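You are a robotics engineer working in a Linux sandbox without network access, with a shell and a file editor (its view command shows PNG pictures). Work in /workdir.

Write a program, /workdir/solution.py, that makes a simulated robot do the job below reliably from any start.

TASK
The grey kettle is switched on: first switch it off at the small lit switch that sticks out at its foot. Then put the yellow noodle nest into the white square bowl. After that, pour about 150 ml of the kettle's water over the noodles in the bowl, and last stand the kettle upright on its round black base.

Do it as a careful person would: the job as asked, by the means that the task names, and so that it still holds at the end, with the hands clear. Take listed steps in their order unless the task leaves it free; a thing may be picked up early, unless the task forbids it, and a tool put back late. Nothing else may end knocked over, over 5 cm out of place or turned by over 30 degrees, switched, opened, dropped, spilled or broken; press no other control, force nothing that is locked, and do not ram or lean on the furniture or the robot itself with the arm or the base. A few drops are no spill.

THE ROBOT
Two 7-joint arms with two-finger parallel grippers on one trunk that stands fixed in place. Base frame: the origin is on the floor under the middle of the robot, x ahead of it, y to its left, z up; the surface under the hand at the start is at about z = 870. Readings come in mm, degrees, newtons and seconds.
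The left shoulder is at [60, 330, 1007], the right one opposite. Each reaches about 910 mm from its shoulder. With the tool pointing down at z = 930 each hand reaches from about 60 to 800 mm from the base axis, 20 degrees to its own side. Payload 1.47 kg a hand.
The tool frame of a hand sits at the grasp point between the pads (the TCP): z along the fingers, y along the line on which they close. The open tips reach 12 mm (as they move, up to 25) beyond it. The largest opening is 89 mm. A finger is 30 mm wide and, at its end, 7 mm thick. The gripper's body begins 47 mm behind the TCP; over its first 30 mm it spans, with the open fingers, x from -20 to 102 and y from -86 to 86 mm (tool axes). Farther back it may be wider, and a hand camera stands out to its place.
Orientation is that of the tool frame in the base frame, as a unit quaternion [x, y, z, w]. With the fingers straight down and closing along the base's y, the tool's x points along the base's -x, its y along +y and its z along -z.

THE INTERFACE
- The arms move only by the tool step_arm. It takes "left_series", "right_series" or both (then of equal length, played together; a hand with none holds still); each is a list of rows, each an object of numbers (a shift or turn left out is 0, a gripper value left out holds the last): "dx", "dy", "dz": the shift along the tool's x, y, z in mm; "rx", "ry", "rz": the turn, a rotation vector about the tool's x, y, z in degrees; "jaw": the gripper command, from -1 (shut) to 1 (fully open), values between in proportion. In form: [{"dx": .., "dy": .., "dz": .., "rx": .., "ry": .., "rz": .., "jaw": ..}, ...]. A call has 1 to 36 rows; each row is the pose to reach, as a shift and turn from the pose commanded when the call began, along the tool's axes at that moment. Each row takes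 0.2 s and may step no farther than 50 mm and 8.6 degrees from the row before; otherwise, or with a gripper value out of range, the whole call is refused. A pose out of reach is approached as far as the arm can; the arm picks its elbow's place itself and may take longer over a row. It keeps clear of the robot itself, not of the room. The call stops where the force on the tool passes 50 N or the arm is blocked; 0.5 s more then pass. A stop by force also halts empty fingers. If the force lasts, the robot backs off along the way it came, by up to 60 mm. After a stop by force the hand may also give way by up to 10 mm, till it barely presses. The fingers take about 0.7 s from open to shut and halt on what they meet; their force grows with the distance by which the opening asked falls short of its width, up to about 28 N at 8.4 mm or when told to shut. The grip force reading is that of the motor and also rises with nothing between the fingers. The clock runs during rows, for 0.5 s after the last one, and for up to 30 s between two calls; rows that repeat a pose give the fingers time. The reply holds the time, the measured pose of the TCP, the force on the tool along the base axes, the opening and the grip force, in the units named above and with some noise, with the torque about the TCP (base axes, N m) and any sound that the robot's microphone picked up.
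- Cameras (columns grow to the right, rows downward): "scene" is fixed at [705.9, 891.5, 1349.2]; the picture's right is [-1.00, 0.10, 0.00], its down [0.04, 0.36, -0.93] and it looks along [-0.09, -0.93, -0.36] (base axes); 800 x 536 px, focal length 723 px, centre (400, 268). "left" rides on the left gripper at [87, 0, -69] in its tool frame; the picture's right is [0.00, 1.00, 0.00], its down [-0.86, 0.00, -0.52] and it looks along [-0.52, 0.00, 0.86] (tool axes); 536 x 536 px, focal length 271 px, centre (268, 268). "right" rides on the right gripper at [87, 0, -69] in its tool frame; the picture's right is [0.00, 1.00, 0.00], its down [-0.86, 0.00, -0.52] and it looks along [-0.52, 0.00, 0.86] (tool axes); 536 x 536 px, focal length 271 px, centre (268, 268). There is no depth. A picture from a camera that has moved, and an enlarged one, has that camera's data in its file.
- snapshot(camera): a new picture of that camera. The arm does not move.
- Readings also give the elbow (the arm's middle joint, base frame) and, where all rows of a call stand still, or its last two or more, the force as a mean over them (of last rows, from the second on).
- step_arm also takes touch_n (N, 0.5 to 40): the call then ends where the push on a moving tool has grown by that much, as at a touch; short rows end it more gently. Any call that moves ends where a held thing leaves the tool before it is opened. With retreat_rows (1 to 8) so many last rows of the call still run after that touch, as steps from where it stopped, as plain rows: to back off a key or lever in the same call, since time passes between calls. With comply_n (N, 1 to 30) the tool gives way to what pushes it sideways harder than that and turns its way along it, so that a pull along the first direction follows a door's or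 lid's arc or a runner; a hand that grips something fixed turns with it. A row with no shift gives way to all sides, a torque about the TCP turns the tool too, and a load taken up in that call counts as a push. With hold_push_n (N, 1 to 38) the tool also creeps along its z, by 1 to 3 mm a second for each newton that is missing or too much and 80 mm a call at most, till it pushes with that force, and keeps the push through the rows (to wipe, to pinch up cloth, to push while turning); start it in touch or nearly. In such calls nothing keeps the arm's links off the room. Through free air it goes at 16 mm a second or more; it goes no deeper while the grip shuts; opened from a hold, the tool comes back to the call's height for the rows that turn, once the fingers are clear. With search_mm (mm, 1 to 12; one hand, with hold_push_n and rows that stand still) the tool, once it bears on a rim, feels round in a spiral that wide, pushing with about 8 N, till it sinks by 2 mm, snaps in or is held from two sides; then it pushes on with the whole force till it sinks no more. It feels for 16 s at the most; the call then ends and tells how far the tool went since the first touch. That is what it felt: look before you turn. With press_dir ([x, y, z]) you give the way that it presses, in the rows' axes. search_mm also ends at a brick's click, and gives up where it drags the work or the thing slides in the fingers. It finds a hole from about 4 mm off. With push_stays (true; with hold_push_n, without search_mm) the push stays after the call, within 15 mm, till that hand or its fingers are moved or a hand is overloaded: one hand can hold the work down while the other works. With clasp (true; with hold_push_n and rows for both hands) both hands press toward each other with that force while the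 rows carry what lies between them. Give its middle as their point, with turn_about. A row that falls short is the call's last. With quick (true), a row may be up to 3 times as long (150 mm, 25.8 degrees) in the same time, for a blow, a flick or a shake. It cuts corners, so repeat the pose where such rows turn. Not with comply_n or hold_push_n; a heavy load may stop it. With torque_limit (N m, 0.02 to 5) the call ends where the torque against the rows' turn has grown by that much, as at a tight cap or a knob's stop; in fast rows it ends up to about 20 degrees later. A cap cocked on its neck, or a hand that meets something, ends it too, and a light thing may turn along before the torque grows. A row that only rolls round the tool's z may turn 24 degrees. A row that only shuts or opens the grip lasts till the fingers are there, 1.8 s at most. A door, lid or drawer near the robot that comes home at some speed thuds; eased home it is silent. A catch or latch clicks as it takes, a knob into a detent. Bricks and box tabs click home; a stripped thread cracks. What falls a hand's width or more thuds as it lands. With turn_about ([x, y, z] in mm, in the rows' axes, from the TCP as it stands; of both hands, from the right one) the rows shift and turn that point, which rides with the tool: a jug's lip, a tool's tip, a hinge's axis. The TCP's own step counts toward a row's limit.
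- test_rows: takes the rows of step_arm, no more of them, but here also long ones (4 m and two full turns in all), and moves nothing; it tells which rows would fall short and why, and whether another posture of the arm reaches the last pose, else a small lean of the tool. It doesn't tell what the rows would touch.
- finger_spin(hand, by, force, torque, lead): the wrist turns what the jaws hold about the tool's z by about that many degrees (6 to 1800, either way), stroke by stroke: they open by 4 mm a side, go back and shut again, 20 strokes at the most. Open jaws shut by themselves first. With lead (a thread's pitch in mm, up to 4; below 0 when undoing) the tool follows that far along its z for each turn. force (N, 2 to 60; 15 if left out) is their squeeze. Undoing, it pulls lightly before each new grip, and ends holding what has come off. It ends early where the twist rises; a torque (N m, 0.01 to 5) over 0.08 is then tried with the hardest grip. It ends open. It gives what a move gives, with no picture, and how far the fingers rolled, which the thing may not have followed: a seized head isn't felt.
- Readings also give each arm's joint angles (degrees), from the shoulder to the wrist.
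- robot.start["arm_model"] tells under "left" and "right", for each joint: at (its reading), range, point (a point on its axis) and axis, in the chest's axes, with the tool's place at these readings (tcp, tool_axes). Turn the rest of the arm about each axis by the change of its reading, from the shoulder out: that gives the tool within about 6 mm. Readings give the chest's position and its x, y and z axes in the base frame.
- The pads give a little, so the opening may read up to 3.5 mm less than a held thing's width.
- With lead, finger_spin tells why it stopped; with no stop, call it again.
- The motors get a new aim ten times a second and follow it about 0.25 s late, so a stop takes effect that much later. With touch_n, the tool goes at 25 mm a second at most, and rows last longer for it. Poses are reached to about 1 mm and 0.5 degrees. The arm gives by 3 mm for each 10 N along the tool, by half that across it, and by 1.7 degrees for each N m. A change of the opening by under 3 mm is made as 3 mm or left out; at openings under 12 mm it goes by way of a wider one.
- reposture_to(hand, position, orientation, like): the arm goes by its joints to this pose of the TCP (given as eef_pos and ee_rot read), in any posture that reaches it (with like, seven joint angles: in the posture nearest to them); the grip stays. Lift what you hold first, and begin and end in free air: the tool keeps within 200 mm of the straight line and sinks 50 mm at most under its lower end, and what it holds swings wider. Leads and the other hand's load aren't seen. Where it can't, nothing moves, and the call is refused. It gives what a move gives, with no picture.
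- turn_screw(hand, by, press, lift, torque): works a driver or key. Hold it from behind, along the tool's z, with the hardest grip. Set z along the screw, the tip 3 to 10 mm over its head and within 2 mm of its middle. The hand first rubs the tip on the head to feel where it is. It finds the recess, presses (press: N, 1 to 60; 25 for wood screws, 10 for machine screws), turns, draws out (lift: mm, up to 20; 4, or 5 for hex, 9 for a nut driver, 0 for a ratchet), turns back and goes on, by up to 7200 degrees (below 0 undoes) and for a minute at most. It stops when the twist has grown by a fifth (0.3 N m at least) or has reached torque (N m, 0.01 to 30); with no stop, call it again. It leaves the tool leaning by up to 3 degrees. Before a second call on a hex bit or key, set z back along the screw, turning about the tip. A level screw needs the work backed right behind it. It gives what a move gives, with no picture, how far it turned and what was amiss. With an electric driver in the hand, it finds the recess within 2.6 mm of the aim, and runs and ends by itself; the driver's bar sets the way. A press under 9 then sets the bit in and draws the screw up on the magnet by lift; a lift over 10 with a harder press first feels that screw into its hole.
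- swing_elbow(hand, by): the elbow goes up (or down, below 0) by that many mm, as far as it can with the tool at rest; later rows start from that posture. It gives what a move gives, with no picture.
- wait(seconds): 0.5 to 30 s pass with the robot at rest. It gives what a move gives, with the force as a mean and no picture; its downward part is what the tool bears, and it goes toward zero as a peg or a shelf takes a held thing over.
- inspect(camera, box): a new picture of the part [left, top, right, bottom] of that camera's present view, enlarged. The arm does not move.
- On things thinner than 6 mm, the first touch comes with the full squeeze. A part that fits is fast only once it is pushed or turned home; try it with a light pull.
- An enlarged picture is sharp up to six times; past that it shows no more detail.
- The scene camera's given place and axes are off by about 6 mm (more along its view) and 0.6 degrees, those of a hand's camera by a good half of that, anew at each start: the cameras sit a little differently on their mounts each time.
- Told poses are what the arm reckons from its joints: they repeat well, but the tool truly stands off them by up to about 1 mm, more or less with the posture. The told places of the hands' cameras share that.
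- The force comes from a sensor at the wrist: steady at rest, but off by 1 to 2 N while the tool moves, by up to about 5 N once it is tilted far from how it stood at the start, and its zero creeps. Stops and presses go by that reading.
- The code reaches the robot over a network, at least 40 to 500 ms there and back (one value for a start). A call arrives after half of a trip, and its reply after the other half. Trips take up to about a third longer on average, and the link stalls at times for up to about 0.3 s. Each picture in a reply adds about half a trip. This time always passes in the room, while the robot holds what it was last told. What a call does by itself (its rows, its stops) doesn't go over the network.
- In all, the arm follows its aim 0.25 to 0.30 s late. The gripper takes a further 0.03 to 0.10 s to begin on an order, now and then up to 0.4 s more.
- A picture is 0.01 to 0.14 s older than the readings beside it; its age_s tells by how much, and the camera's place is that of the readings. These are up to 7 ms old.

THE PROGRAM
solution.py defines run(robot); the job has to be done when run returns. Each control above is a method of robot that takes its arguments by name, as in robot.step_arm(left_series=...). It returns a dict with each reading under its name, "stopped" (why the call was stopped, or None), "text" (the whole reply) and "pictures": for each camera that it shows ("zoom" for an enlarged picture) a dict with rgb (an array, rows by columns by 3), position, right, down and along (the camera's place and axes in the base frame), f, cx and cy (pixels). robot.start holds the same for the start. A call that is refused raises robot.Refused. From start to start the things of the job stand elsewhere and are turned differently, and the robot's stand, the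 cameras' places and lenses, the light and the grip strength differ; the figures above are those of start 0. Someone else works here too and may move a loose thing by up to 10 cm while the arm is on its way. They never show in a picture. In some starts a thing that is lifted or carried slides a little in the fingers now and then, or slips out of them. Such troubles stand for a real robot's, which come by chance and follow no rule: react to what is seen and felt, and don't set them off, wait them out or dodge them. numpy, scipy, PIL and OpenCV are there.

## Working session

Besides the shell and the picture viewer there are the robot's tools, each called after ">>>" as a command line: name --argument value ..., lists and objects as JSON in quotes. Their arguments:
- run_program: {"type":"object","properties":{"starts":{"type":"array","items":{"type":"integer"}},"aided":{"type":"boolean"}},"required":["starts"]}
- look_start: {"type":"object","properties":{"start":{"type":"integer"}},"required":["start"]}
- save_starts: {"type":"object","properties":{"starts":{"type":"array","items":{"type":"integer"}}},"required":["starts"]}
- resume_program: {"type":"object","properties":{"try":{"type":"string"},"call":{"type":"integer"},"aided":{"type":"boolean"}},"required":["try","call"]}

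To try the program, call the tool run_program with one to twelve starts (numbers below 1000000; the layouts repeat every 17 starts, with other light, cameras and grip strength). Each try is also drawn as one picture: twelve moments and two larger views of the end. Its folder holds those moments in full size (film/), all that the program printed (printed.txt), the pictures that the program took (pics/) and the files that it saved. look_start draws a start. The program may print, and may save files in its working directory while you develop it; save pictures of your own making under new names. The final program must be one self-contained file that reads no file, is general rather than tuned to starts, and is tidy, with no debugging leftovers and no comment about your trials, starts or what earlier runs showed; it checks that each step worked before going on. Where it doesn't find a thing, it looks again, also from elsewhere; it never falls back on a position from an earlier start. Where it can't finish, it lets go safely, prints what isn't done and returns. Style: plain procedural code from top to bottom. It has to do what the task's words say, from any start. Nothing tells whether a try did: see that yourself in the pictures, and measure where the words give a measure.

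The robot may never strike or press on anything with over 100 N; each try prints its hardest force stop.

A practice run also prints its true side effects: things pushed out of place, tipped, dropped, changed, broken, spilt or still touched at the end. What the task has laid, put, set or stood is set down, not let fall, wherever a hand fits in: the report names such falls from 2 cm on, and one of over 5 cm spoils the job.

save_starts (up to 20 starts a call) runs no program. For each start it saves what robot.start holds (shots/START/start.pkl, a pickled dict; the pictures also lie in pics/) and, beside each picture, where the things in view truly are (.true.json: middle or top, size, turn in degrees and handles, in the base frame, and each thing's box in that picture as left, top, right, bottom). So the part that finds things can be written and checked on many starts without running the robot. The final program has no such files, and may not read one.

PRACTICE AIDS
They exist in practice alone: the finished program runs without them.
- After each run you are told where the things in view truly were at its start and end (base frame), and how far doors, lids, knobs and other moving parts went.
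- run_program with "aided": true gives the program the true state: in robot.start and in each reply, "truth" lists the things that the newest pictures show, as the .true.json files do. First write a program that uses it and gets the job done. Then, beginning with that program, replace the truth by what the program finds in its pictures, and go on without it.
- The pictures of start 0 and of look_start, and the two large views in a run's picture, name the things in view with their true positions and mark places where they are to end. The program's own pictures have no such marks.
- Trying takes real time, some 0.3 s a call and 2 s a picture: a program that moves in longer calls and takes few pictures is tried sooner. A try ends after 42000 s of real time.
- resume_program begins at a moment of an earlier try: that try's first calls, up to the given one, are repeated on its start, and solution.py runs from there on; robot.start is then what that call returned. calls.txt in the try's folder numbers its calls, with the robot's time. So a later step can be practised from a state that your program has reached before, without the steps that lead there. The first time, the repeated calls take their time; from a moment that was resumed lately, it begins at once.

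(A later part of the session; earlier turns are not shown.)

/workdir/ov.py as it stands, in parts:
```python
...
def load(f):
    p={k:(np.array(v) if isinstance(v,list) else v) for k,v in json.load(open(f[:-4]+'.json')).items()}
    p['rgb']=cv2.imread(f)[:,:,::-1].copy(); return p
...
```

```bash
cd /workdir; ls; cat p1_motion.py
```

```text
e1.py
e2.py
e3.py
e4.py
e5.py
emu.py
kin.py
lib.py
mont.py
ortho.py
ov.py
p1_motion.py
pics
runs
scan.py
shots
solution.py
start0
summ.py
t.py
vol.py
"""Switch the kettle off, put the noodle nest into the bowl, pour 150 ml over it, put the kettle back.

Lengths are in mm and angles in degrees, in the robot's base frame unless a comment says otherwise.
A pose is a pair (position, rotation matrix).
"""
import cv2
import numpy as np
from scipy.optimize import least_squares
from scipy.spatial.transform import Rotation

TABLE = 870.0
UP = np.array([0.0, 0.0, 1.0])
SIDE = {"left": 1, "right": -1}
HAND_CAMERA = np.array([87.0, 0.0, -69.0])  # in the tool frame
CAMERA_DIP = 31.2                           # between the camera's axis and the fingers

state = {}  # the robot, its newest readings and what has been found so far


class Failed(Exception):
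    """A step of the job cannot be finished."""


# ---------------------------------------------------------------- geometry

def turn(vector):
    return cv2.Rodrigues(np.radians(np.asarray(vector, float)))[0]


def turn_of(matrix):
    return np.degrees(Rotation.from_matrix(matrix).as_rotvec())


def toward(heading):
    return np.array([np.cos(np.radians(heading)), np.sin(np.radians(heading)), 0.0])


def heading_of(vector):
    return np.degrees(np.arctan2(vector[1], vector[0]))


def at_height(point, z):
    return np.array([point[0], point[1], z], float)


def apart(a, b):
    """Horizontal distance."""
    return float(np.hypot(a[0] - b[0], a[1] - b[1]))


def tool_axes(heading, pitch, roll=0.0):
    """Fingers along heading, pitch below the horizon; the camera is on top at roll 0."""
    return turn(UP * heading) @ turn([0, 90 + pitch, 0]) @ turn(UP * (180 + roll))


def compose(a, b):
    return a[0] + a[1] @ b[0], a[1] @ b[1]


def inverse(a):
    return -a[1].T @ a[0], a[1].T


def shifted(pose, shift):
    return pose[0] + shift, pose[1]


def between(a, b, share):
    return a[0] + (b[0] - a[0]) * share, a[1] @ turn(turn_of(a[1].T @ b[1]) * share)


# ---------------------------------------------------------------- arm model

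def shoulder(hand):
    return np.array(state["model"][hand]["point"][0]) + state["chest"]


def forward(hand, joints):
    """Tool pose, Jacobian and joint places for these joint angles."""
    model = state["model"][hand]
    link, places, axes = (state["chest"], np.eye(3)), [], []
    for point, axis, angle, zero in zip(model["point"], model["axis"], joints, model["at"]):
        point, axis = np.array(point), np.array(axis)
        places.append(link[0] + link[1] @ point)
        axes.append(link[1] @ axis)
        spin = turn(axis * (angle - zero))
        link = compose(link, (point - spin @ point, spin))
    tool = compose(link, (np.array(model["tcp"]), np.array(model["tool_axes"]).T))
    jacobian = np.r_[np.cross(axes, tool[0] - np.array(places)).T / 300, np.array(axes).T]
    return tool, jacobian, np.array(places)


def predict(hand, joints, path):
    """Follow the path with the least joint motion, as the arm does.

    Gives the last joint angles, or None if the arm falls short, nears a joint's end or comes low.
    """
    limits = np.array(state["model"][hand]["range"])
    joints = np.array(joints, float)
    for goal in path:
        begin = forward(hand, joints)[0]
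        count = int(np.linalg.norm(goal[0] - begin[0]) / 30 + np.linalg.norm(turn_of(begin[1].T @ goal[1])) / 5) + 1
        for step in range(1, count + 1):
            aim = between(begin, goal, step / count)
            for _ in range(12):
                tool, jacobian, places = forward(hand, joints)
                error = np.r_[(aim[0] - tool[0]) / 300, np.radians(turn_of(aim[1] @ tool[1].T))]
                if np.abs(error).max() < 1e-3:
                    break
                joints += np.degrees(jacobian.T @ np.linalg.solve(jacobian @ jacobian.T + 1e-3 * np.eye(6), error))
            if np.abs(error).max() > 5e-3 or places[3, 2] < TABLE + 190 or places[4, 2] < TABLE + 130:
                return None
        if np.any(joints < limits[:, 0] + 5) or np.any(joints > limits[:, 1] - 5):
            return None
    return joints


def posture(hand, pose):
    """Joint angles for this pose with the elbow up and the wrist hardly twisted, or None."""
    limits = np.array(state["model"][hand]["range"])
    swing = -SIDE[hand] * heading_of(pose[0] - pose[1][:, 2] * 200 - shoulder(hand))
    plain = np.array([swing, 15, 0, 105, 0, 45, 0], float)
    care = np.array([0.02, 0.001, 0.04, 0.001, 0.03, 0.001, 0.001])

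    def error(joints):
        tool = forward(hand, joints)[0]
        return np.r_[tool[0] - pose[0], 4 * turn_of(tool[1] @ pose[1].T), care * (joints - plain)]

    found = []
    for spin in (0, -130, 130):
        fit = least_squares(error, plain + spin * np.eye(7)[6], bounds=(limits[:, 0] + 10, limits[:, 1] - 10),
                            xtol=1e-4, max_nfev=40)
        if np.linalg.norm(fit.fun[:6]) < 1 and predict(hand, fit.x, [pose]) is not None:
            found.append((fit.cost, fit.x))
    return min(found, key=lambda item: item[0])[1] if found else None


# ---------------------------------------------------------------- moving

def call(name, **arguments):
    reply = getattr(state["robot"], name)(**arguments)
    if "left_eef_pos" in reply:
        state["readings"] = reply
    return reply


def reading(hand, name):
    return state["readings"][f"{hand}_{name}"]


def hand_pose(hand):
    return np.array(reading(hand, "eef_pos"), float), Rotation.from_quat(reading(hand, "ee_rot")).as_matrix()


def follow(hand, path, gap=None, **options):
    """Play one row for each pose of the path; tells whether the arm got through without a stop."""
    for first in range(0, len(path), 36):
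        back, rows = inverse(hand_pose(hand)), []
        for pose in path[first:first + 36]:
            shift, spin = compose(back, pose)
            rows.append(dict(zip(("dx", "dy", "dz", "rx", "ry", "rz"), map(float, np.r_[shift, turn_of(spin)]))))
            if gap is not None:
                rows[-1]["jaw"] = float(np.clip(gap / 44.5 - 1, -1, 1))
        if call("step_arm", **{f"{hand}_series": rows}, **options)["stopped"]:
            return False
    return True


def glide(begin, goals, mm, degrees, ease=True):
    """Poses from begin through the goals, on average mm and degrees apart, with a soft start and end."""
    poses = [begin] + list(goals)
    rows = [max(np.linalg.norm(b[0] - a[0]) / mm, np.linalg.norm(turn_of(a[1].T @ b[1])) / degrees, 1e-6)
            for a, b in zip(poses, poses[1:])]
    marks = np.r_[0, np.cumsum(rows)]
    shares = np.linspace(0, 1, int(np.ceil(marks[-1])) + 1)[1:]
    if ease:
        shares = shares * shares * (3 - 2 * shares)
    legs = np.interp(shares * marks[-1], marks, np.arange(len(poses)))
    return [between(poses[min(int(leg), len(rows) - 1)], poses[min(int(leg), len(rows) - 1) + 1],
                    leg - min(int(leg), len(rows) - 1)) for leg in legs]


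def move(hand, *goals, mm=25, degrees=5, gap=None):
    """Go through these poses in free air."""
    if not follow(hand, glide(hand_pose(hand), goals, mm, degrees), gap):
        raise Failed(f"the {hand} arm was stopped on its way")


def settle(hand, goal):
    """Take out what is left between the hand and its goal."""
    follow(hand, glide(hand_pose(hand), [goal], 10, 3) + [goal])


def feel(hand, goal, mm, newtons):
    """Creep to the goal; tells whether the hand touched something before it got there."""
    return not follow(hand, glide(hand_pose(hand), [goal], mm, 3, ease=False), touch_n=newtons)


def set_gap(hand, gap):
    follow(hand, [hand_pose(hand)] * 4, gap)
    return reading(hand, "finger_gap")


def swing_to(hand, pose, joints=None):
    """Go to a pose high over the counter by the joints, into a plain posture; tells whether it could."""
    joints = posture(hand, pose) if joints is None else joints
    if joints is None:
        return False
    try:
        reply = call("reposture_to", hand=hand, position=pose[0].tolist(), like=joints.tolist(),
                     orientation=Rotation.from_matrix(pose[1]).as_quat().tolist())
    except state["robot"].Refused:
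        return False
    return not reply["stopped"]


def camera_pose(place, target, roll):
    """The tool pose that puts the hand's camera at place, looking at target."""
    line = np.asarray(target, float) - place
    dip = np.degrees(np.arctan2(-line[2], np.hypot(line[0], line[1])))
    axes = tool_axes(heading_of(line), dip + (CAMERA_DIP if roll else -CAMERA_DIP), roll)
    return place - axes @ HAND_CAMERA, axes


def park(hand):
    """Out of the other arm's way, high up on the hand's own side."""
    here = hand_pose(hand)
    goal = np.array([400, 370 * SIDE[hand], TABLE + 300]), tool_axes(-5 * SIDE[hand], 65)
    if apart(here[0], goal[0]) < 20:
        return
    if here[0][2] < TABLE + 190:
        move(hand, (at_height(here[0], TABLE + 200) - toward(heading_of(here[0] - shoulder(hand))) * 40, here[1]))
    if not swing_to(hand, goal):
        raise Failed(f"the {hand} arm cannot get out of the way")


def weigh(hand, seconds):
    """The downward force on the hand at rest, in newtons."""
    return -call("wait", seconds=seconds)[f"{hand}_mean force"][2]
```

```bash
cd /workdir; cat lib.py; cat e5.py; cat ov.py; cat mont.py; ls runs; ls shots/0 shots/0/pics
```

```text
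import numpy as np, cv2, pickle
from scipy.spatial.transform import Rotation as Rot
np.set_printoptions(precision=2,suppress=True,linewidth=170)
def ori(yaw,pitch,roll=0):
    y,p=np.radians([yaw,pitch])
    z=np.array([np.cos(y)*np.cos(p),np.sin(y)*np.cos(p),-np.sin(p)])
    x=np.array([np.cos(y)*np.sin(p),np.sin(y)*np.sin(p),np.cos(p)])
    return np.c_[x,np.cross(z,x),z]@Rot.from_euler('z',roll,degrees=True).as_matrix()
def rot(v): return Rot.from_rotvec(np.radians(v)).as_matrix()
def rotvec(R): return np.degrees(Rot.from_matrix(R).as_rotvec())
def hd(a): return np.array([np.cos(np.radians(a)),np.sin(np.radians(a)),0.])
UP=np.array([0,0,1.])
def proj(p,X):
    d=np.array(X,float)-p['position']
    z=d@p['along']
    return np.stack([p['cx']+p['f']*(d@p['right'])/z,p['cy']+p['f']*(d@p['down'])/z],-1)
G={}
def init(robot):
    G['robot']=robot; G['r']=robot.start; G['n']=0
def note(r):
    if 'left_eef_pos' in r: G['r']=r
    return r
def pose(h):
    r=G['r']; return np.array(r[h+'_eef_pos'],float),Rot.from_quat(r[h+'_ee_rot']).as_matrix()
def jawv(mm): return float(np.clip(mm/89*2-1,-1,1))
def mkrow(p0,R0,p,R,jaw=None):
    d=R0.T@(p-p0); v=rotvec(R0.T@R)
    row=dict(zip(('dx','dy','dz','rx','ry','rz'),map(float,np.r_[d,v])))
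    if jaw is not None: row['jaw']=jawv(jaw)
    return row
def step(h,rows,**kw):
    r=note(G['robot'].step_arm(**{h+'_series':rows},**kw))
    if r['stopped']: print('   STOP',r['stopped'])
    for l in r['text'].split('\n'):
        if not l.startswith(('left_','right_','time_s','chest','right joints','left joints')): print('   NOTE',l)
    return r
def go(h,p,R=None,jaw=None,mm=30,deg=7,hold=0,**kw):
    p=np.array(p,float)
    while True:
        p0,R0=pose(h)
        R=R0 if R is None else R
        v=rotvec(R0.T@R)
        n=int(max(1,np.ceil(np.linalg.norm(p-p0)/mm),np.ceil(np.linalg.norm(v)/deg)))
        m=min(n,36-hold)
        rows=[mkrow(p0,R0,p0+(p-p0)*k/n,R0@rot(v*k/n),jaw) for k in range(1,m+1)]
        r=step(h,rows+[rows[-1]]*hold,**kw)
        if m==n or r['stopped']: return r
def grip(h,mm,n=1):
    return step(h,[{'jaw':jawv(mm)}]*n)
def show(h,tag=''):
    r=G['r'];p,R=pose(h)
    z=R[:,2]
    print(f"{tag:10s} t={r['time_s']:.1f} p={p} yaw={np.degrees(np.arctan2(z[1],z[0])):.1f} pit={-np.degrees(np.arcsin(z[2])):.1f} ry={R[2,1]:.3f} F={r.get(h+'_mean force',r[h+'_contact_force'])} T={r[h+'_torque']} gap={r[h+'_finger_gap']} gf={r[h+'_grasp_force']} q={np.round(r[h+'_joint angles']).astype(int).tolist()}")
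def truth(n=None):
    T={t['name']:t for t in G['r']['truth']}
    return T if n is None else T.get(n)
def snap(c):
    r=G['robot'].snapshot(camera=c)
    if 'truth' in r: G['r']=dict(G['r'],truth=r['truth'])
    return r['pictures'][c]
def zoom(c,box):
    return G['robot'].inspect(camera=c,box=[int(b) for b in box])['pictures']['zoom']
def zoomat(c,pic,X,m):
    u=proj(pic,X);H,W=pic['rgb'].shape[:2]
    return zoom(c,[max(0,u[0]-m),max(0,u[1]-m),min(W,u[0]+m),min(H,u[1]+m)])
def wait(s): return note(G['robot'].wait(seconds=s))
def kaxis():
    k=truth('kettle'); c=np.array(k['centre']); return np.array([*(c-31.5*hd(k['yaw']))[:2],0.])
from scipy.optimize import least_squares
def fk(h,q):
    m=G['robot'].start.get('arm_model',None) or G['model']; m=m[h]
    R=np.eye(3);t=np.zeros(3)
    for i in range(7):
        p=np.array(m['point'][i]);a=np.array(m['axis'][i]);a=a/np.linalg.norm(a)
        Ri=rot(a*(q[i]-m['at'][i]))
        t=t+R@(p-Ri@p);R=R@Ri
    return R@np.array(m['tcp'])+t+[0,0,1007],R@np.array(m['tool_axes']).T
def ik(h,pos,A,q0,w=0.01):
    rg=np.array([[-175,175],[-116,118],[-175,175],[-3,181],[-175,175],[-95,178],[-175,175]],float)
    q0=np.array(q0,float)
    def f(q):
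        p,B=fk(h,q)
        return np.r_[p-pos,rotvec(B@A.T)*3,w*(q-q0)]
    r=least_squares(f,np.clip(q0,rg[:,0]+1,rg[:,1]-1),bounds=(rg[:,0],rg[:,1]))
    return r.x,np.linalg.norm(r.fun[:6])
def repost(h,p,R,like):
    r=note(G['robot'].reposture_to(hand=h,position=[float(x) for x in p],orientation=Rot.from_matrix(R).as_quat().tolist(),like=[float(x) for x in like]))
    if r['stopped']: print('   STOP',r['stopped'])
    return r
def kshow(tag=''):
    T=truth()
    print('   K',tag,{n:[t.get(k) for k in ('centre','yaw','tilt','handles','now') if k in t]+[(k,v) for k,v in t.items() if k not in ('name','centre','yaw','tilt','handles','now','size','foot_top_z','moves','axis','pivot','shut_open')] for n,t in T.items() if n in ('kettle','kettle switch')})
G['model']={'left': {'at': [59.53, -19.65, -20.37, 99.61, -6.81, 98.84, -140.81], 'range': [[-175.0, 175.0], [-116.0, 118.0], [-175.0, 175.0], [-3.0, 181.0], [-175.0, 175.0], [-95.0, 178.0], [-175.0, 175.0]], 'point': [[60.0, 330.0, 0.0], [60.0, 330.0, 0.0], [10.0, 414.9, 275.9], [49.3, 384.2, 292.5], [308.2, 184.9, 421.1], [308.2, 184.9, 421.1], [367.1, 136.9, 324.1]], 'axis': [[0.0, 0.0, -1.0], [0.8619, 0.5071, 0.0], [0.1705, -0.2899, -0.9418], [0.6418, 0.7579, -0.1171], [-0.7657, 0.6246, -0.1536], [0.6321, 0.7749, 0.0], [0.0001, -0.0001, 1.0]], 'slides': [False, False, False, False, False, False, False], 'tcp': [367.1, 136.9, 174.3], 'tool_axes': [[-1.0, 0.0002, 0.0001], [0.0002, 1.0, 0.0001], [-0.0001, 0.0001, -1.0]]}, 'right': {'at': [64.7, -20.37, -24.21, 94.53, -8.35, 104.02, -140.11], 'range': [[-175.0, 175.0], [-116.0, 118.0], [-175.0, 175.0], [-3.0, 181.0], [-175.0, 175.0], [-95.0, 178.0], [-175.0, 175.0]], 'point': [[60.0, -330.0, 0.0], [60.0, -330.0, 0.0], [16.4, -422.2, 274.7], [55.1, -390.8, 291.3], [303.4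, -198.9, 448.8], [303.4, -198.9, 448.8], [361.7, -150.1, 351.8]], 'axis': [[0.0, 0.0, 1.0], [-0.9041, 0.4273, 0.0], [-0.1488, -0.3147, 0.9374], [-0.6603, 0.7373, 0.1428], [0.7456, 0.6207, 0.2425], [-0.6402, 0.7682, 0.0019], [-0.001, 0.0016, -1.0]], 'slides': [False, False, False, False, False, False, False], 'tcp': [361.6, -149.8, 202.0], 'tool_axes': [[-1.0, 0.0014, 0.001], [0.0014, 1.0, 0.0016], [-0.001, 0.0016, -1.0]]}}

def kpose():
    """true kettle frame: origin on the axis at the foot, x toward the handle"""
    T=truth(); k=T['kettle']; s=T['kettle switch']
    A=[[31.5,0,98],[125.3,0,113],[73*np.cos(np.radians(60)),-73*np.sin(np.radians(60)),22]]
    B=[k['centre'],k['handles'][0],s['pivot']]
    if 'kettle lid' in T: A+=[[60,0,195]];B+=[T['kettle lid']['pivot']]
    A=np.array(A);B=np.array(B)
    a=np.r_[A-A.mean(0),[[-np.sin(np.radians(60))*-80,80*np.cos(np.radians(60)),0]]]; b=np.r_[B-B.mean(0),[np.array(s['axis'])*80]]
    R=Rot.align_vectors(b,a)[0].as_matrix()
    return B.mean(0)-R@A.mean(0),R
def krel(h='right'):
    p,R=pose(h);o,K=kpose()
    return np.r_[K.T@(p-o),rotvec(K.T@R@ori(90,0).T)]
def kprint(tag):
    o,K=kpose(); r=G['r']
    print(f"{tag:8s} foot={o} up={np.degrees(K[:2,2])} yaw={np.degrees(np.arctan2(K[1,0],K[0,0])):.1f} tilt={truth('kettle')['tilt']} rel={np.round(krel(),1)} F={r.get('right_mean force')} T={r['right_torque']} gap={r['right_finger_gap']}")
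LIP=np.array([-79,0,194.])
def kframe(psi,tilt):
    return rot(UP*(psi+180))@rot([0,-tilt,0])
def run(robot):
    init(robot)
    h='right'
    sc=snap('scene'); B=np.array(truth('square bowl')['centre'])*[1,1,0]
    snap(h)
    K=kaxis(); ky=-90; z=1022
    R=rot(hd(ky+90)*-3)@ori(ky+90,37)
    P=K+hd(ky)*123.5+UP*z
    d=hd(ky+90)
    go(h,P-d*70,R,jaw=46)
    go(h,P,R,mm=15,hold=2)
    go(h,P,R,hold=2); wait(3); show(h,'at')
    grip(h,0,4); kprint('shut')
    p0,R0=pose(h); K0=kframe(90,0); o0=K+UP*886
    tp=K0.T@(p0-o0); tR=K0.T@R0
    step(h,[mkrow(p0,R0,p0+UP*k*5,rot(hd(ky+90)*min(k,2))@R0) for k in range(1,10)]); wait(3); kprint('lifted'); show(h)
    psi=135
    def tool(psi,t,lip):
        Kf=kframe(psi,t); return lip+Kf@(tp-LIP),Kf@tR
    L=B-hd(psi)*15
    Pp,_=tool(psi,66,L+UP*990)
    p1=pose(h)[0]
    for s in np.linspace(0,1,7)[1:]:
        go(h,p1+(Pp-p1)*[s,s,min(1,s*2)],kframe(90+(psi-90)*s,0)@tR,mm=10,deg=3); show(h)
    wait(3); kprint('ready')
    for t in range(11,67,11):
        go(h,Pp,kframe(psi,t)@tR,deg=2); wait(3); show(h,f'tilt{t}'); kprint('')
        if t==55: break
    zoomat('scene',sc,B+UP*1000,150)
    for t in range(58,80,2):
        go(h,*tool(psi,t,L+UP*(990-(t-66)*2)),deg=1,mm=6); r=wait(3); kprint(f'tilt{t}')
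        print('    ',[l for l in r['text'].split('\n') if not l.startswith(('left_','right_','time_s','chest'))],{k:v for k,v in truth('square bowl').items() if k not in ('name','size','yaw','tilt','foot_top_z')})
        if t==58: w0=r['right_mean force'][2]
        if r['right_mean force'][2]-w0>1.2: break
    zoomat('scene',sc,B+UP*1000,150)
    go(h,Pp,kframe(psi,55)@tR,deg=2); wait(3); kprint('55'); show(h)
    go(h,Pp,kframe(psi,0)@tR,deg=2); wait(3); kprint('0'); show(h)
    zoomat('scene',sc,B+UP*910,70)
    print(truth('square bowl'),truth('kettle'))
import json,numpy as np,cv2,sys
from lib import *
def load(f):
    p={k:(np.array(v) if isinstance(v,list) else v) for k,v in json.load(open(f[:-4]+'.json')).items()}
    p['rgb']=cv2.imread(f)[:,:,::-1].copy(); return p
def ray(p,u):
    u=np.array(u,float)
    return p['along']+((u[...,:1]-p['cx'])*p['right']+(u[...,1:]-p['cy'])*p['down'])/p['f']
def onplane(p,u,X,n):
    d=ray(p,u); t=((X-p['position'])@n)/(d@n); return p['position']+d*t[...,None]
import sys,glob
from PIL import Image
out=sys.argv[1]; cols=int(sys.argv[2]); sc=float(sys.argv[3]); fs=sys.argv[4:]
ims=[Image.open(f).convert('RGB') for f in fs]
ims=[i.resize((int(i.width*sc),int(i.height*sc)),Image.LANCZOS) for i in ims]
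w=max(i.width for i in ims);h=max(i.height for i in ims)
m=Image.new('RGB',(w*cols,h*((len(ims)+cols-1)//cols)))
for k,i in enumerate(ims): m.paste(i,((k%cols)*w,(k//cols)*h))
m.save(out)
002_start13
003_start13
004_start13
005_start13
006_start0
007_start13
008_start13
009_start13
shots/0:
pics
start.pkl

shots/0/pics:
000_left.json
000_left.png
000_left.true.json
000_right.json
000_right.png
000_right.true.json
000_scene.json
000_scene.png
000_scene.true.json
```

```bash
cd /workdir; python3 mont.py pics/m.png 3 0.8 shots/{0,3,5,8,11,15}/pics/000_scene.png; ls runs/009_start13/pics runs/008_start13/pics runs/007_start13/pics | head -80; cat shots/3/pics/000_scene.true.json | head -c 3000
```

```text
runs/007_start13/pics:
000_left.json
000_left.png
000_right.json
000_right.png
000_scene.json
000_scene.png
004_right.json
004_right.png
005_zoom.json
005_zoom.png
007_right.json
007_right.png
008_zoom.json
008_zoom.png
011_right.json
011_right.png
012_zoom.json
012_zoom.png
014_right.json
014_right.png
015_zoom.json
015_zoom.png
031_right.json
031_right.png
034_right.json
034_right.png

runs/008_start13/pics:
038_right.json
038_right.png

runs/009_start13/pics:
038_scene.json
038_scene.png
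039_right.json
039_right.png
075_zoom.json
075_zoom.png
104_zoom.json
104_zoom.png
111_zoom.json
111_zoom.png
{"time_s": 0.0, "things": [{"name": "kettle switch", "centre": [764.0, -157.0, 899.0], "handles": [[759.0, -160.0, 901.0]], "moves": "turns", "axis": [0.5, -0.87, 0.0], "pivot": [797.0, -138.0, 908.0], "now": 14.0, "shut_open": [0.0, 14.0], "box": [208, 360, 245, 371]}, {"name": "noodle nest", "centre": [376.0, 50.0, 884.0], "size": [64.0, 64.0, 28.0], "yaw": -86.0, "tilt": 0, "foot_top_z": [870.0, 898.0], "box": [525, 437, 593, 490]}, {"name": "square bowl", "centre": [460.0, -82.0, 904.0], "size": [116.0, 116.0, 69.0], "yaw": 170.0, "tilt": 0, "foot_top_z": [870.0, 939.0], "box": [418, 340, 518, 428]}, {"name": "kettle", "centre": [860.0, -134.0, 984.0], "size": [219.0, 156.0, 196.0], "yaw": -90.0, "tilt": 0, "foot_top_z": [886.0, 1082.0], "handles": [[860.0, -227.0, 999.0]], "box": [70, 226, 211, 428]}, {"name": "kitchen scale tare button", "centre": [484.0, 55.0, 889.0], "handles": [[484.0, 55.0, 891.0]], "moves": "slides", "axis": [0.0, 0.0, -1.0], "now": -0.0, "shut_open": [0.0, 2.0], "box": [449, 458, 466, 469]}, {"name": "kitchen scale", "centre": [570.0, 110.0, 879.0], "size": [170.0, 220.0, 18.0], "yaw": -90.0, "tilt": 0, "foot_top_z": [870.0, 888.0], "box": [252, 449, 493, 536]}, {"name": "dish cloth", "centre": [332.0, -344.0, 885.0], "corners": [[404.0, -380.0, 874.0], [401.0, -231.0, 871.0], [184.0, -302.0, 866.0], [297.0, -474.0, 873.0]], "top_z": 924.0, "own_corners": [[401.0, -231.0, 871.0], [404.0, -380.0, 874.0], [295.0, -437.0, 872.0], [184.0, -302.0, 866.0]], "lies_open": 0.4, "box": [481, 289, 636, 348]}]}
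```

View /workdir/pics/m.png

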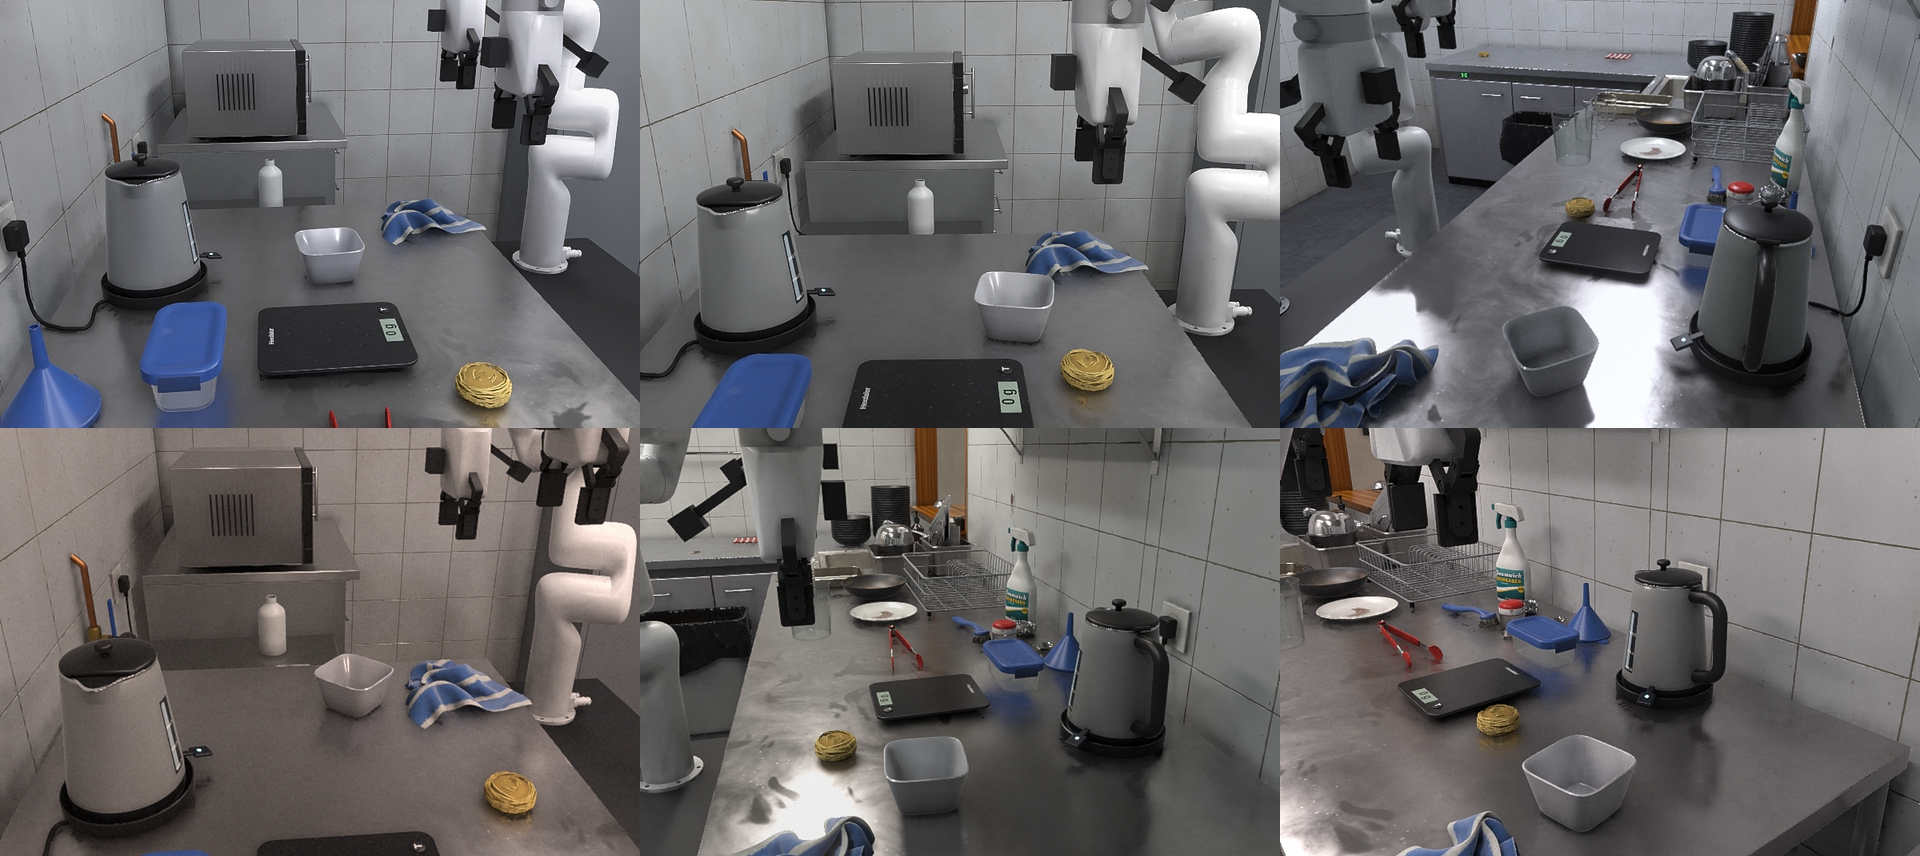

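```bash
cd /workdir; python3 mont.py pics/m.png 4 0.9 runs/007_start13/pics/{004,007,011,014,031,034}_right.png runs/008_start13/pics/038_right.png runs/009_start13/pics/039_right.png; cat e3.py; cat runs/007_start13/calls.txt | head -50
```

```text
def run(robot):
    init(robot)
    K=kaxis()
    h='right'
    go('left',[330,330,1200]); 
    def look(C,X,like=None):
        d=np.array(X,float)-C; yaw=np.degrees(np.arctan2(d[1],d[0])); pit=-np.degrees(np.arcsin(d[2]/np.linalg.norm(d)))
        R=ori(yaw,pit-31.2); P=C-R@[87,0,-69]
        q,e=ik(h,P,R,like or G['r'][h+'_joint angles']); print(q,e)
        repost(h,P,R,q); show(h)
    for P,R in [(K+[-200,-40,1100],ori(0,15)),(K+[-110,-30,1230],ori(10,40)),(K+[-190,-190,1100],ori(35,15)),(K+[-200,70,1120],ori(-10,15))]:
        q,e=ik(h,P,R,[10,0,0,110,0,0,0]); print(q,e)
        repost(h,P,R,q); show(h)
        p=snap(h)
        zoomat(h,p,K+[0,-25,1000],135)
    d=hd(30); R=ori(30,42)
    P=K-d*130+UP*910
    P0=P-R[:,2]*120
    q,e=ik(h,P0,R,[10,0,15,120,0,20,-15]); print(q,e)
    r=repost(h,P0,R,q); show(h)
    go(h,P-R[:,2]*35,R,jaw=42); show(h)
    go(h,P,R,mm=10,hold=2); show(h)
    grip(h,24,3); show(h); kshow()
    piv=K-d*73+UP*908; ax=np.cross(UP,d)
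    for k in range(7):
        p,R=pose(h); Q=rot(ax*2)
        step(h,[mkrow(p,R,piv+Q@(p-piv),Q@R)]*3); show(h); kshow()
    snap(h)
    grip(h,42,3); show(h); kshow()
    p,R=pose(h)
    go(h,p-R[:,2]*50); snap(h); kshow()
    go(h,P0+UP*60,ori(15,40)); show(h)
1 2.2 s step_arm
2 8.3 s reposture_to
3 8.6 s snapshot
4 9.1 s inspect
5 12.2 s reposture_to
6 12.6 s snapshot
7 13.1 s inspect
8 16.0 s reposture_to
9 16.3 s snapshot
10 16.8 s inspect
11 19.9 s reposture_to
12 20.2 s snapshot
13 20.7 s inspect
14 24.6 s reposture_to
15 26.0 s step_arm
16 28.1 s step_arm
17 29.9 s step_arm
18 31.3 s step_arm
19 32.8 s step_arm
20 34.2 s step_arm
21 35.7 s step_arm
22 37.1 s step_arm
23 39.4 s step_arm
24 40.8 s step_arm
25 41.2 s snapshot
26 43.2 s step_arm
27 44.6 s step_arm
28 44.9 s snapshot
29 47.1 s step_arm
```

View /workdir/pics/m.png

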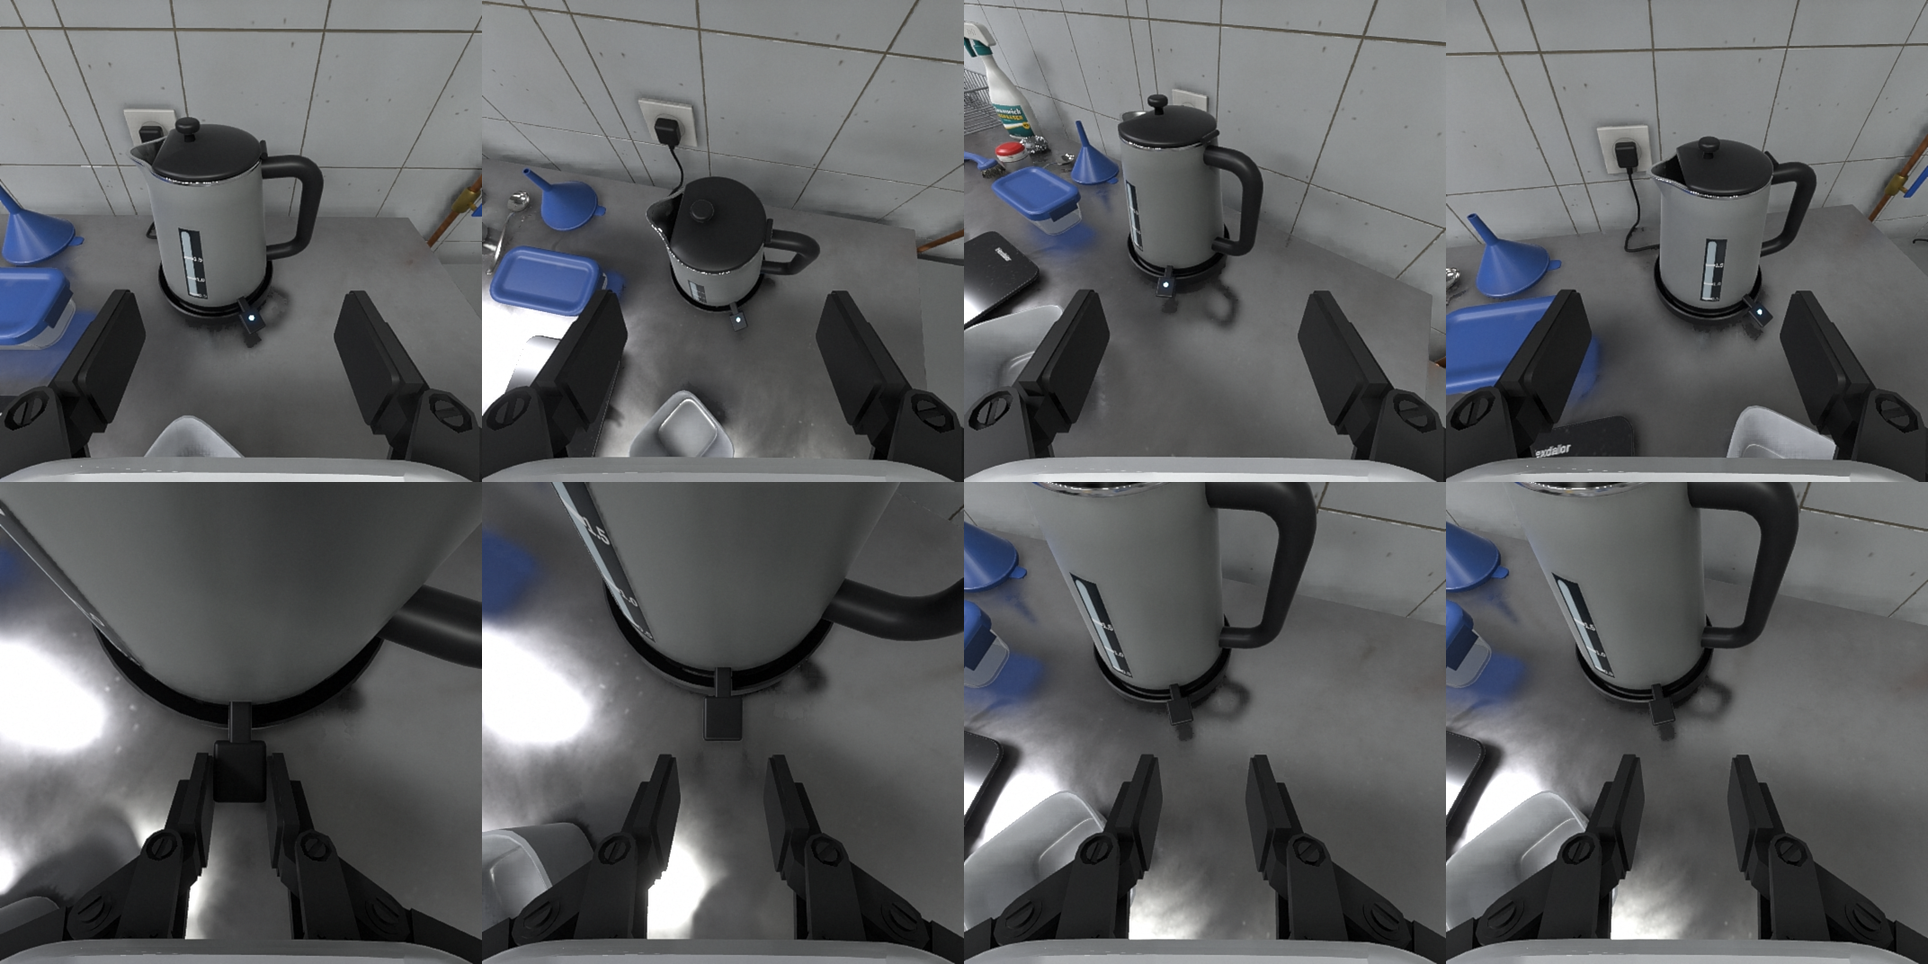

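```bash
cd /workdir; cat > lay.py <<'E'
import json,glob,numpy as np
def things(s):
    T={}
    for f in glob.glob(f'shots/{s}/pics/*.true.json'):
        for t in json.load(open(f))['things']: T[t['name']]=t
    return T
if __name__=='__main__':
  for s in range(17):
    T=things(s); k=np.array(T['kettle']['centre'])+[0,31.5,0]; b=T['square bowl']; n=T.get('noodle nest',{}).get('centre')
    P=k[:2]-130*np.array([.866,.5]); d=np.array(b['centre'][:2])-P
    rel=np.array([-(d@[.866,.5]),d@[-.5,.866]])
    print(s,'K',k[:2],'B',b['centre'][:2],b['yaw'],'behind/left of switch',rel.round(),'N',n,{a:t['centre'] for a,t in T.items() if a not in('kettle','square bowl','noodle nest','kettle switch','kettle lid','kitchen scale tare button')})
E
python3 lay.py
```

```text
0 K [910.  -52.5] B [602.0, -63.0] 5.0 behind/left of switch [142. 145.] N [443.0, 294.0, 884.0] {'dish cloth': [382.0, -294.0, 885.0], 'kitchen scale': [620.0, 160.0, 879.0]}
1 K [910.  -52.5] B [613.0, -20.0] 168.0 behind/left of switch [111. 177.] N [334.0, 357.0, 884.0] {'dish cloth': [382.0, -294.0, 885.0], 'kitchen scale': [620.0, 160.0, 879.0]}
2 K [860.   -2.5] B [606.0, -128.0] 115.0 behind/left of switch [153.  18.] N [344.0, 252.0, 884.0] {'dish cloth': [332.0, -244.0, 885.0]}
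3 K [ 860.  -102.5] B [460.0, -82.0] 170.0 behind/left of switch [206. 218.] N [376.0, 50.0, 884.0] {'kitchen scale': [570.0, 110.0, 879.0], 'dish cloth': [332.0, -344.0, 885.0]}
4 K [860.   -1.5] B [545.0, -51.0] -158.0 behind/left of switch [168. 115.] N [231.0, 19.0, 884.0] {'dish cloth': [333.0, -244.0, 885.0], 'kitchen scale': [570.0, 210.0, 879.0]}
5 K [860.   -2.5] B [590.0, -140.0] -139.0 behind/left of switch [173.  16.] N [474.0, 370.0, 884.0] {'dish cloth': [332.0, -244.0, 885.0]}
6 K [ 860.  -101.5] B [585.0, -93.0] -12.0 behind/left of switch [104. 145.] N [232.0, 173.0, 884.0] {'dish cloth': [333.0, -344.0, 885.0]}
7 K [860.  -52.5] B [555.0, -163.0] -116.0 behind/left of switch [189.  57.] N [385.0, 218.0, 884.0] {'dish cloth': [332.0, -294.0, 885.0]}
8 K [860.   48.5] B [510.0, -173.0] -132.0 behind/left of switch [284. -17.] N [331.0, 110.0, 884.0] {'dish cloth': [333.0, -194.0, 885.0]}
9 K [860.   48.5] B [521.0, -77.0] 159.0 behind/left of switch [226.  61.] N [272.0, 41.0, 884.0] {'dish cloth': [333.0, -194.0, 885.0], 'kitchen scale': [570.0, 260.0, 879.0]}
10 K [860.   -2.5] B [644.0, -59.0] -62.0 behind/left of switch [85. 59.] N [348.0, 64.0, 884.0] {'dish cloth': [332.0, -244.0, 885.0]}
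11 K [860.   47.5] B [503.0, -62.0] 173.0 behind/left of switch [234.  84.] N [383.0, 101.0, 884.0] {'dish cloth': [332.0, -194.0, 885.0], 'kitchen scale': [570.0, 260.0, 879.0]}
12 K [860.  -52.5] B [622.0, -159.0] 60.0 behind/left of switch [129.  27.] N [239.0, 129.0, 884.0] {'dish cloth': [332.0, -294.0, 885.0], 'kitchen scale': [570.0, 160.0, 879.0]}
13 K [860.   -1.5] B [586.0, -6.0] -34.0 behind/left of switch [110. 133.] N [328.0, 94.0, 884.0] {'dish cloth': [333.0, -244.0, 885.0], 'kitchen scale': [570.0, 210.0, 879.0]}
14 K [860.   -1.5] B [539.0, 48.0] -90.0 behind/left of switch [123. 203.] N [341.0, 151.0, 884.0] {'dish cloth': [333.0, -244.0, 885.0], 'kitchen scale': [570.0, 210.0, 879.0]}
15 K [860.   47.5] B [519.0, -151.0] 12.0 behind/left of switch [265.  -1.] N [543.0, 104.0, 884.0] {'dish cloth': [332.0, -194.0, 885.0]}
16 K [860.  -52.5] B [528.0, -36.0] 155.0 behind/left of switch [149. 180.] N [274.0, 333.0, 884.0] {'dish cloth': [332.0, -294.0, 885.0], 'kitchen scale': [570.0, 160.0, 879.0]}
```

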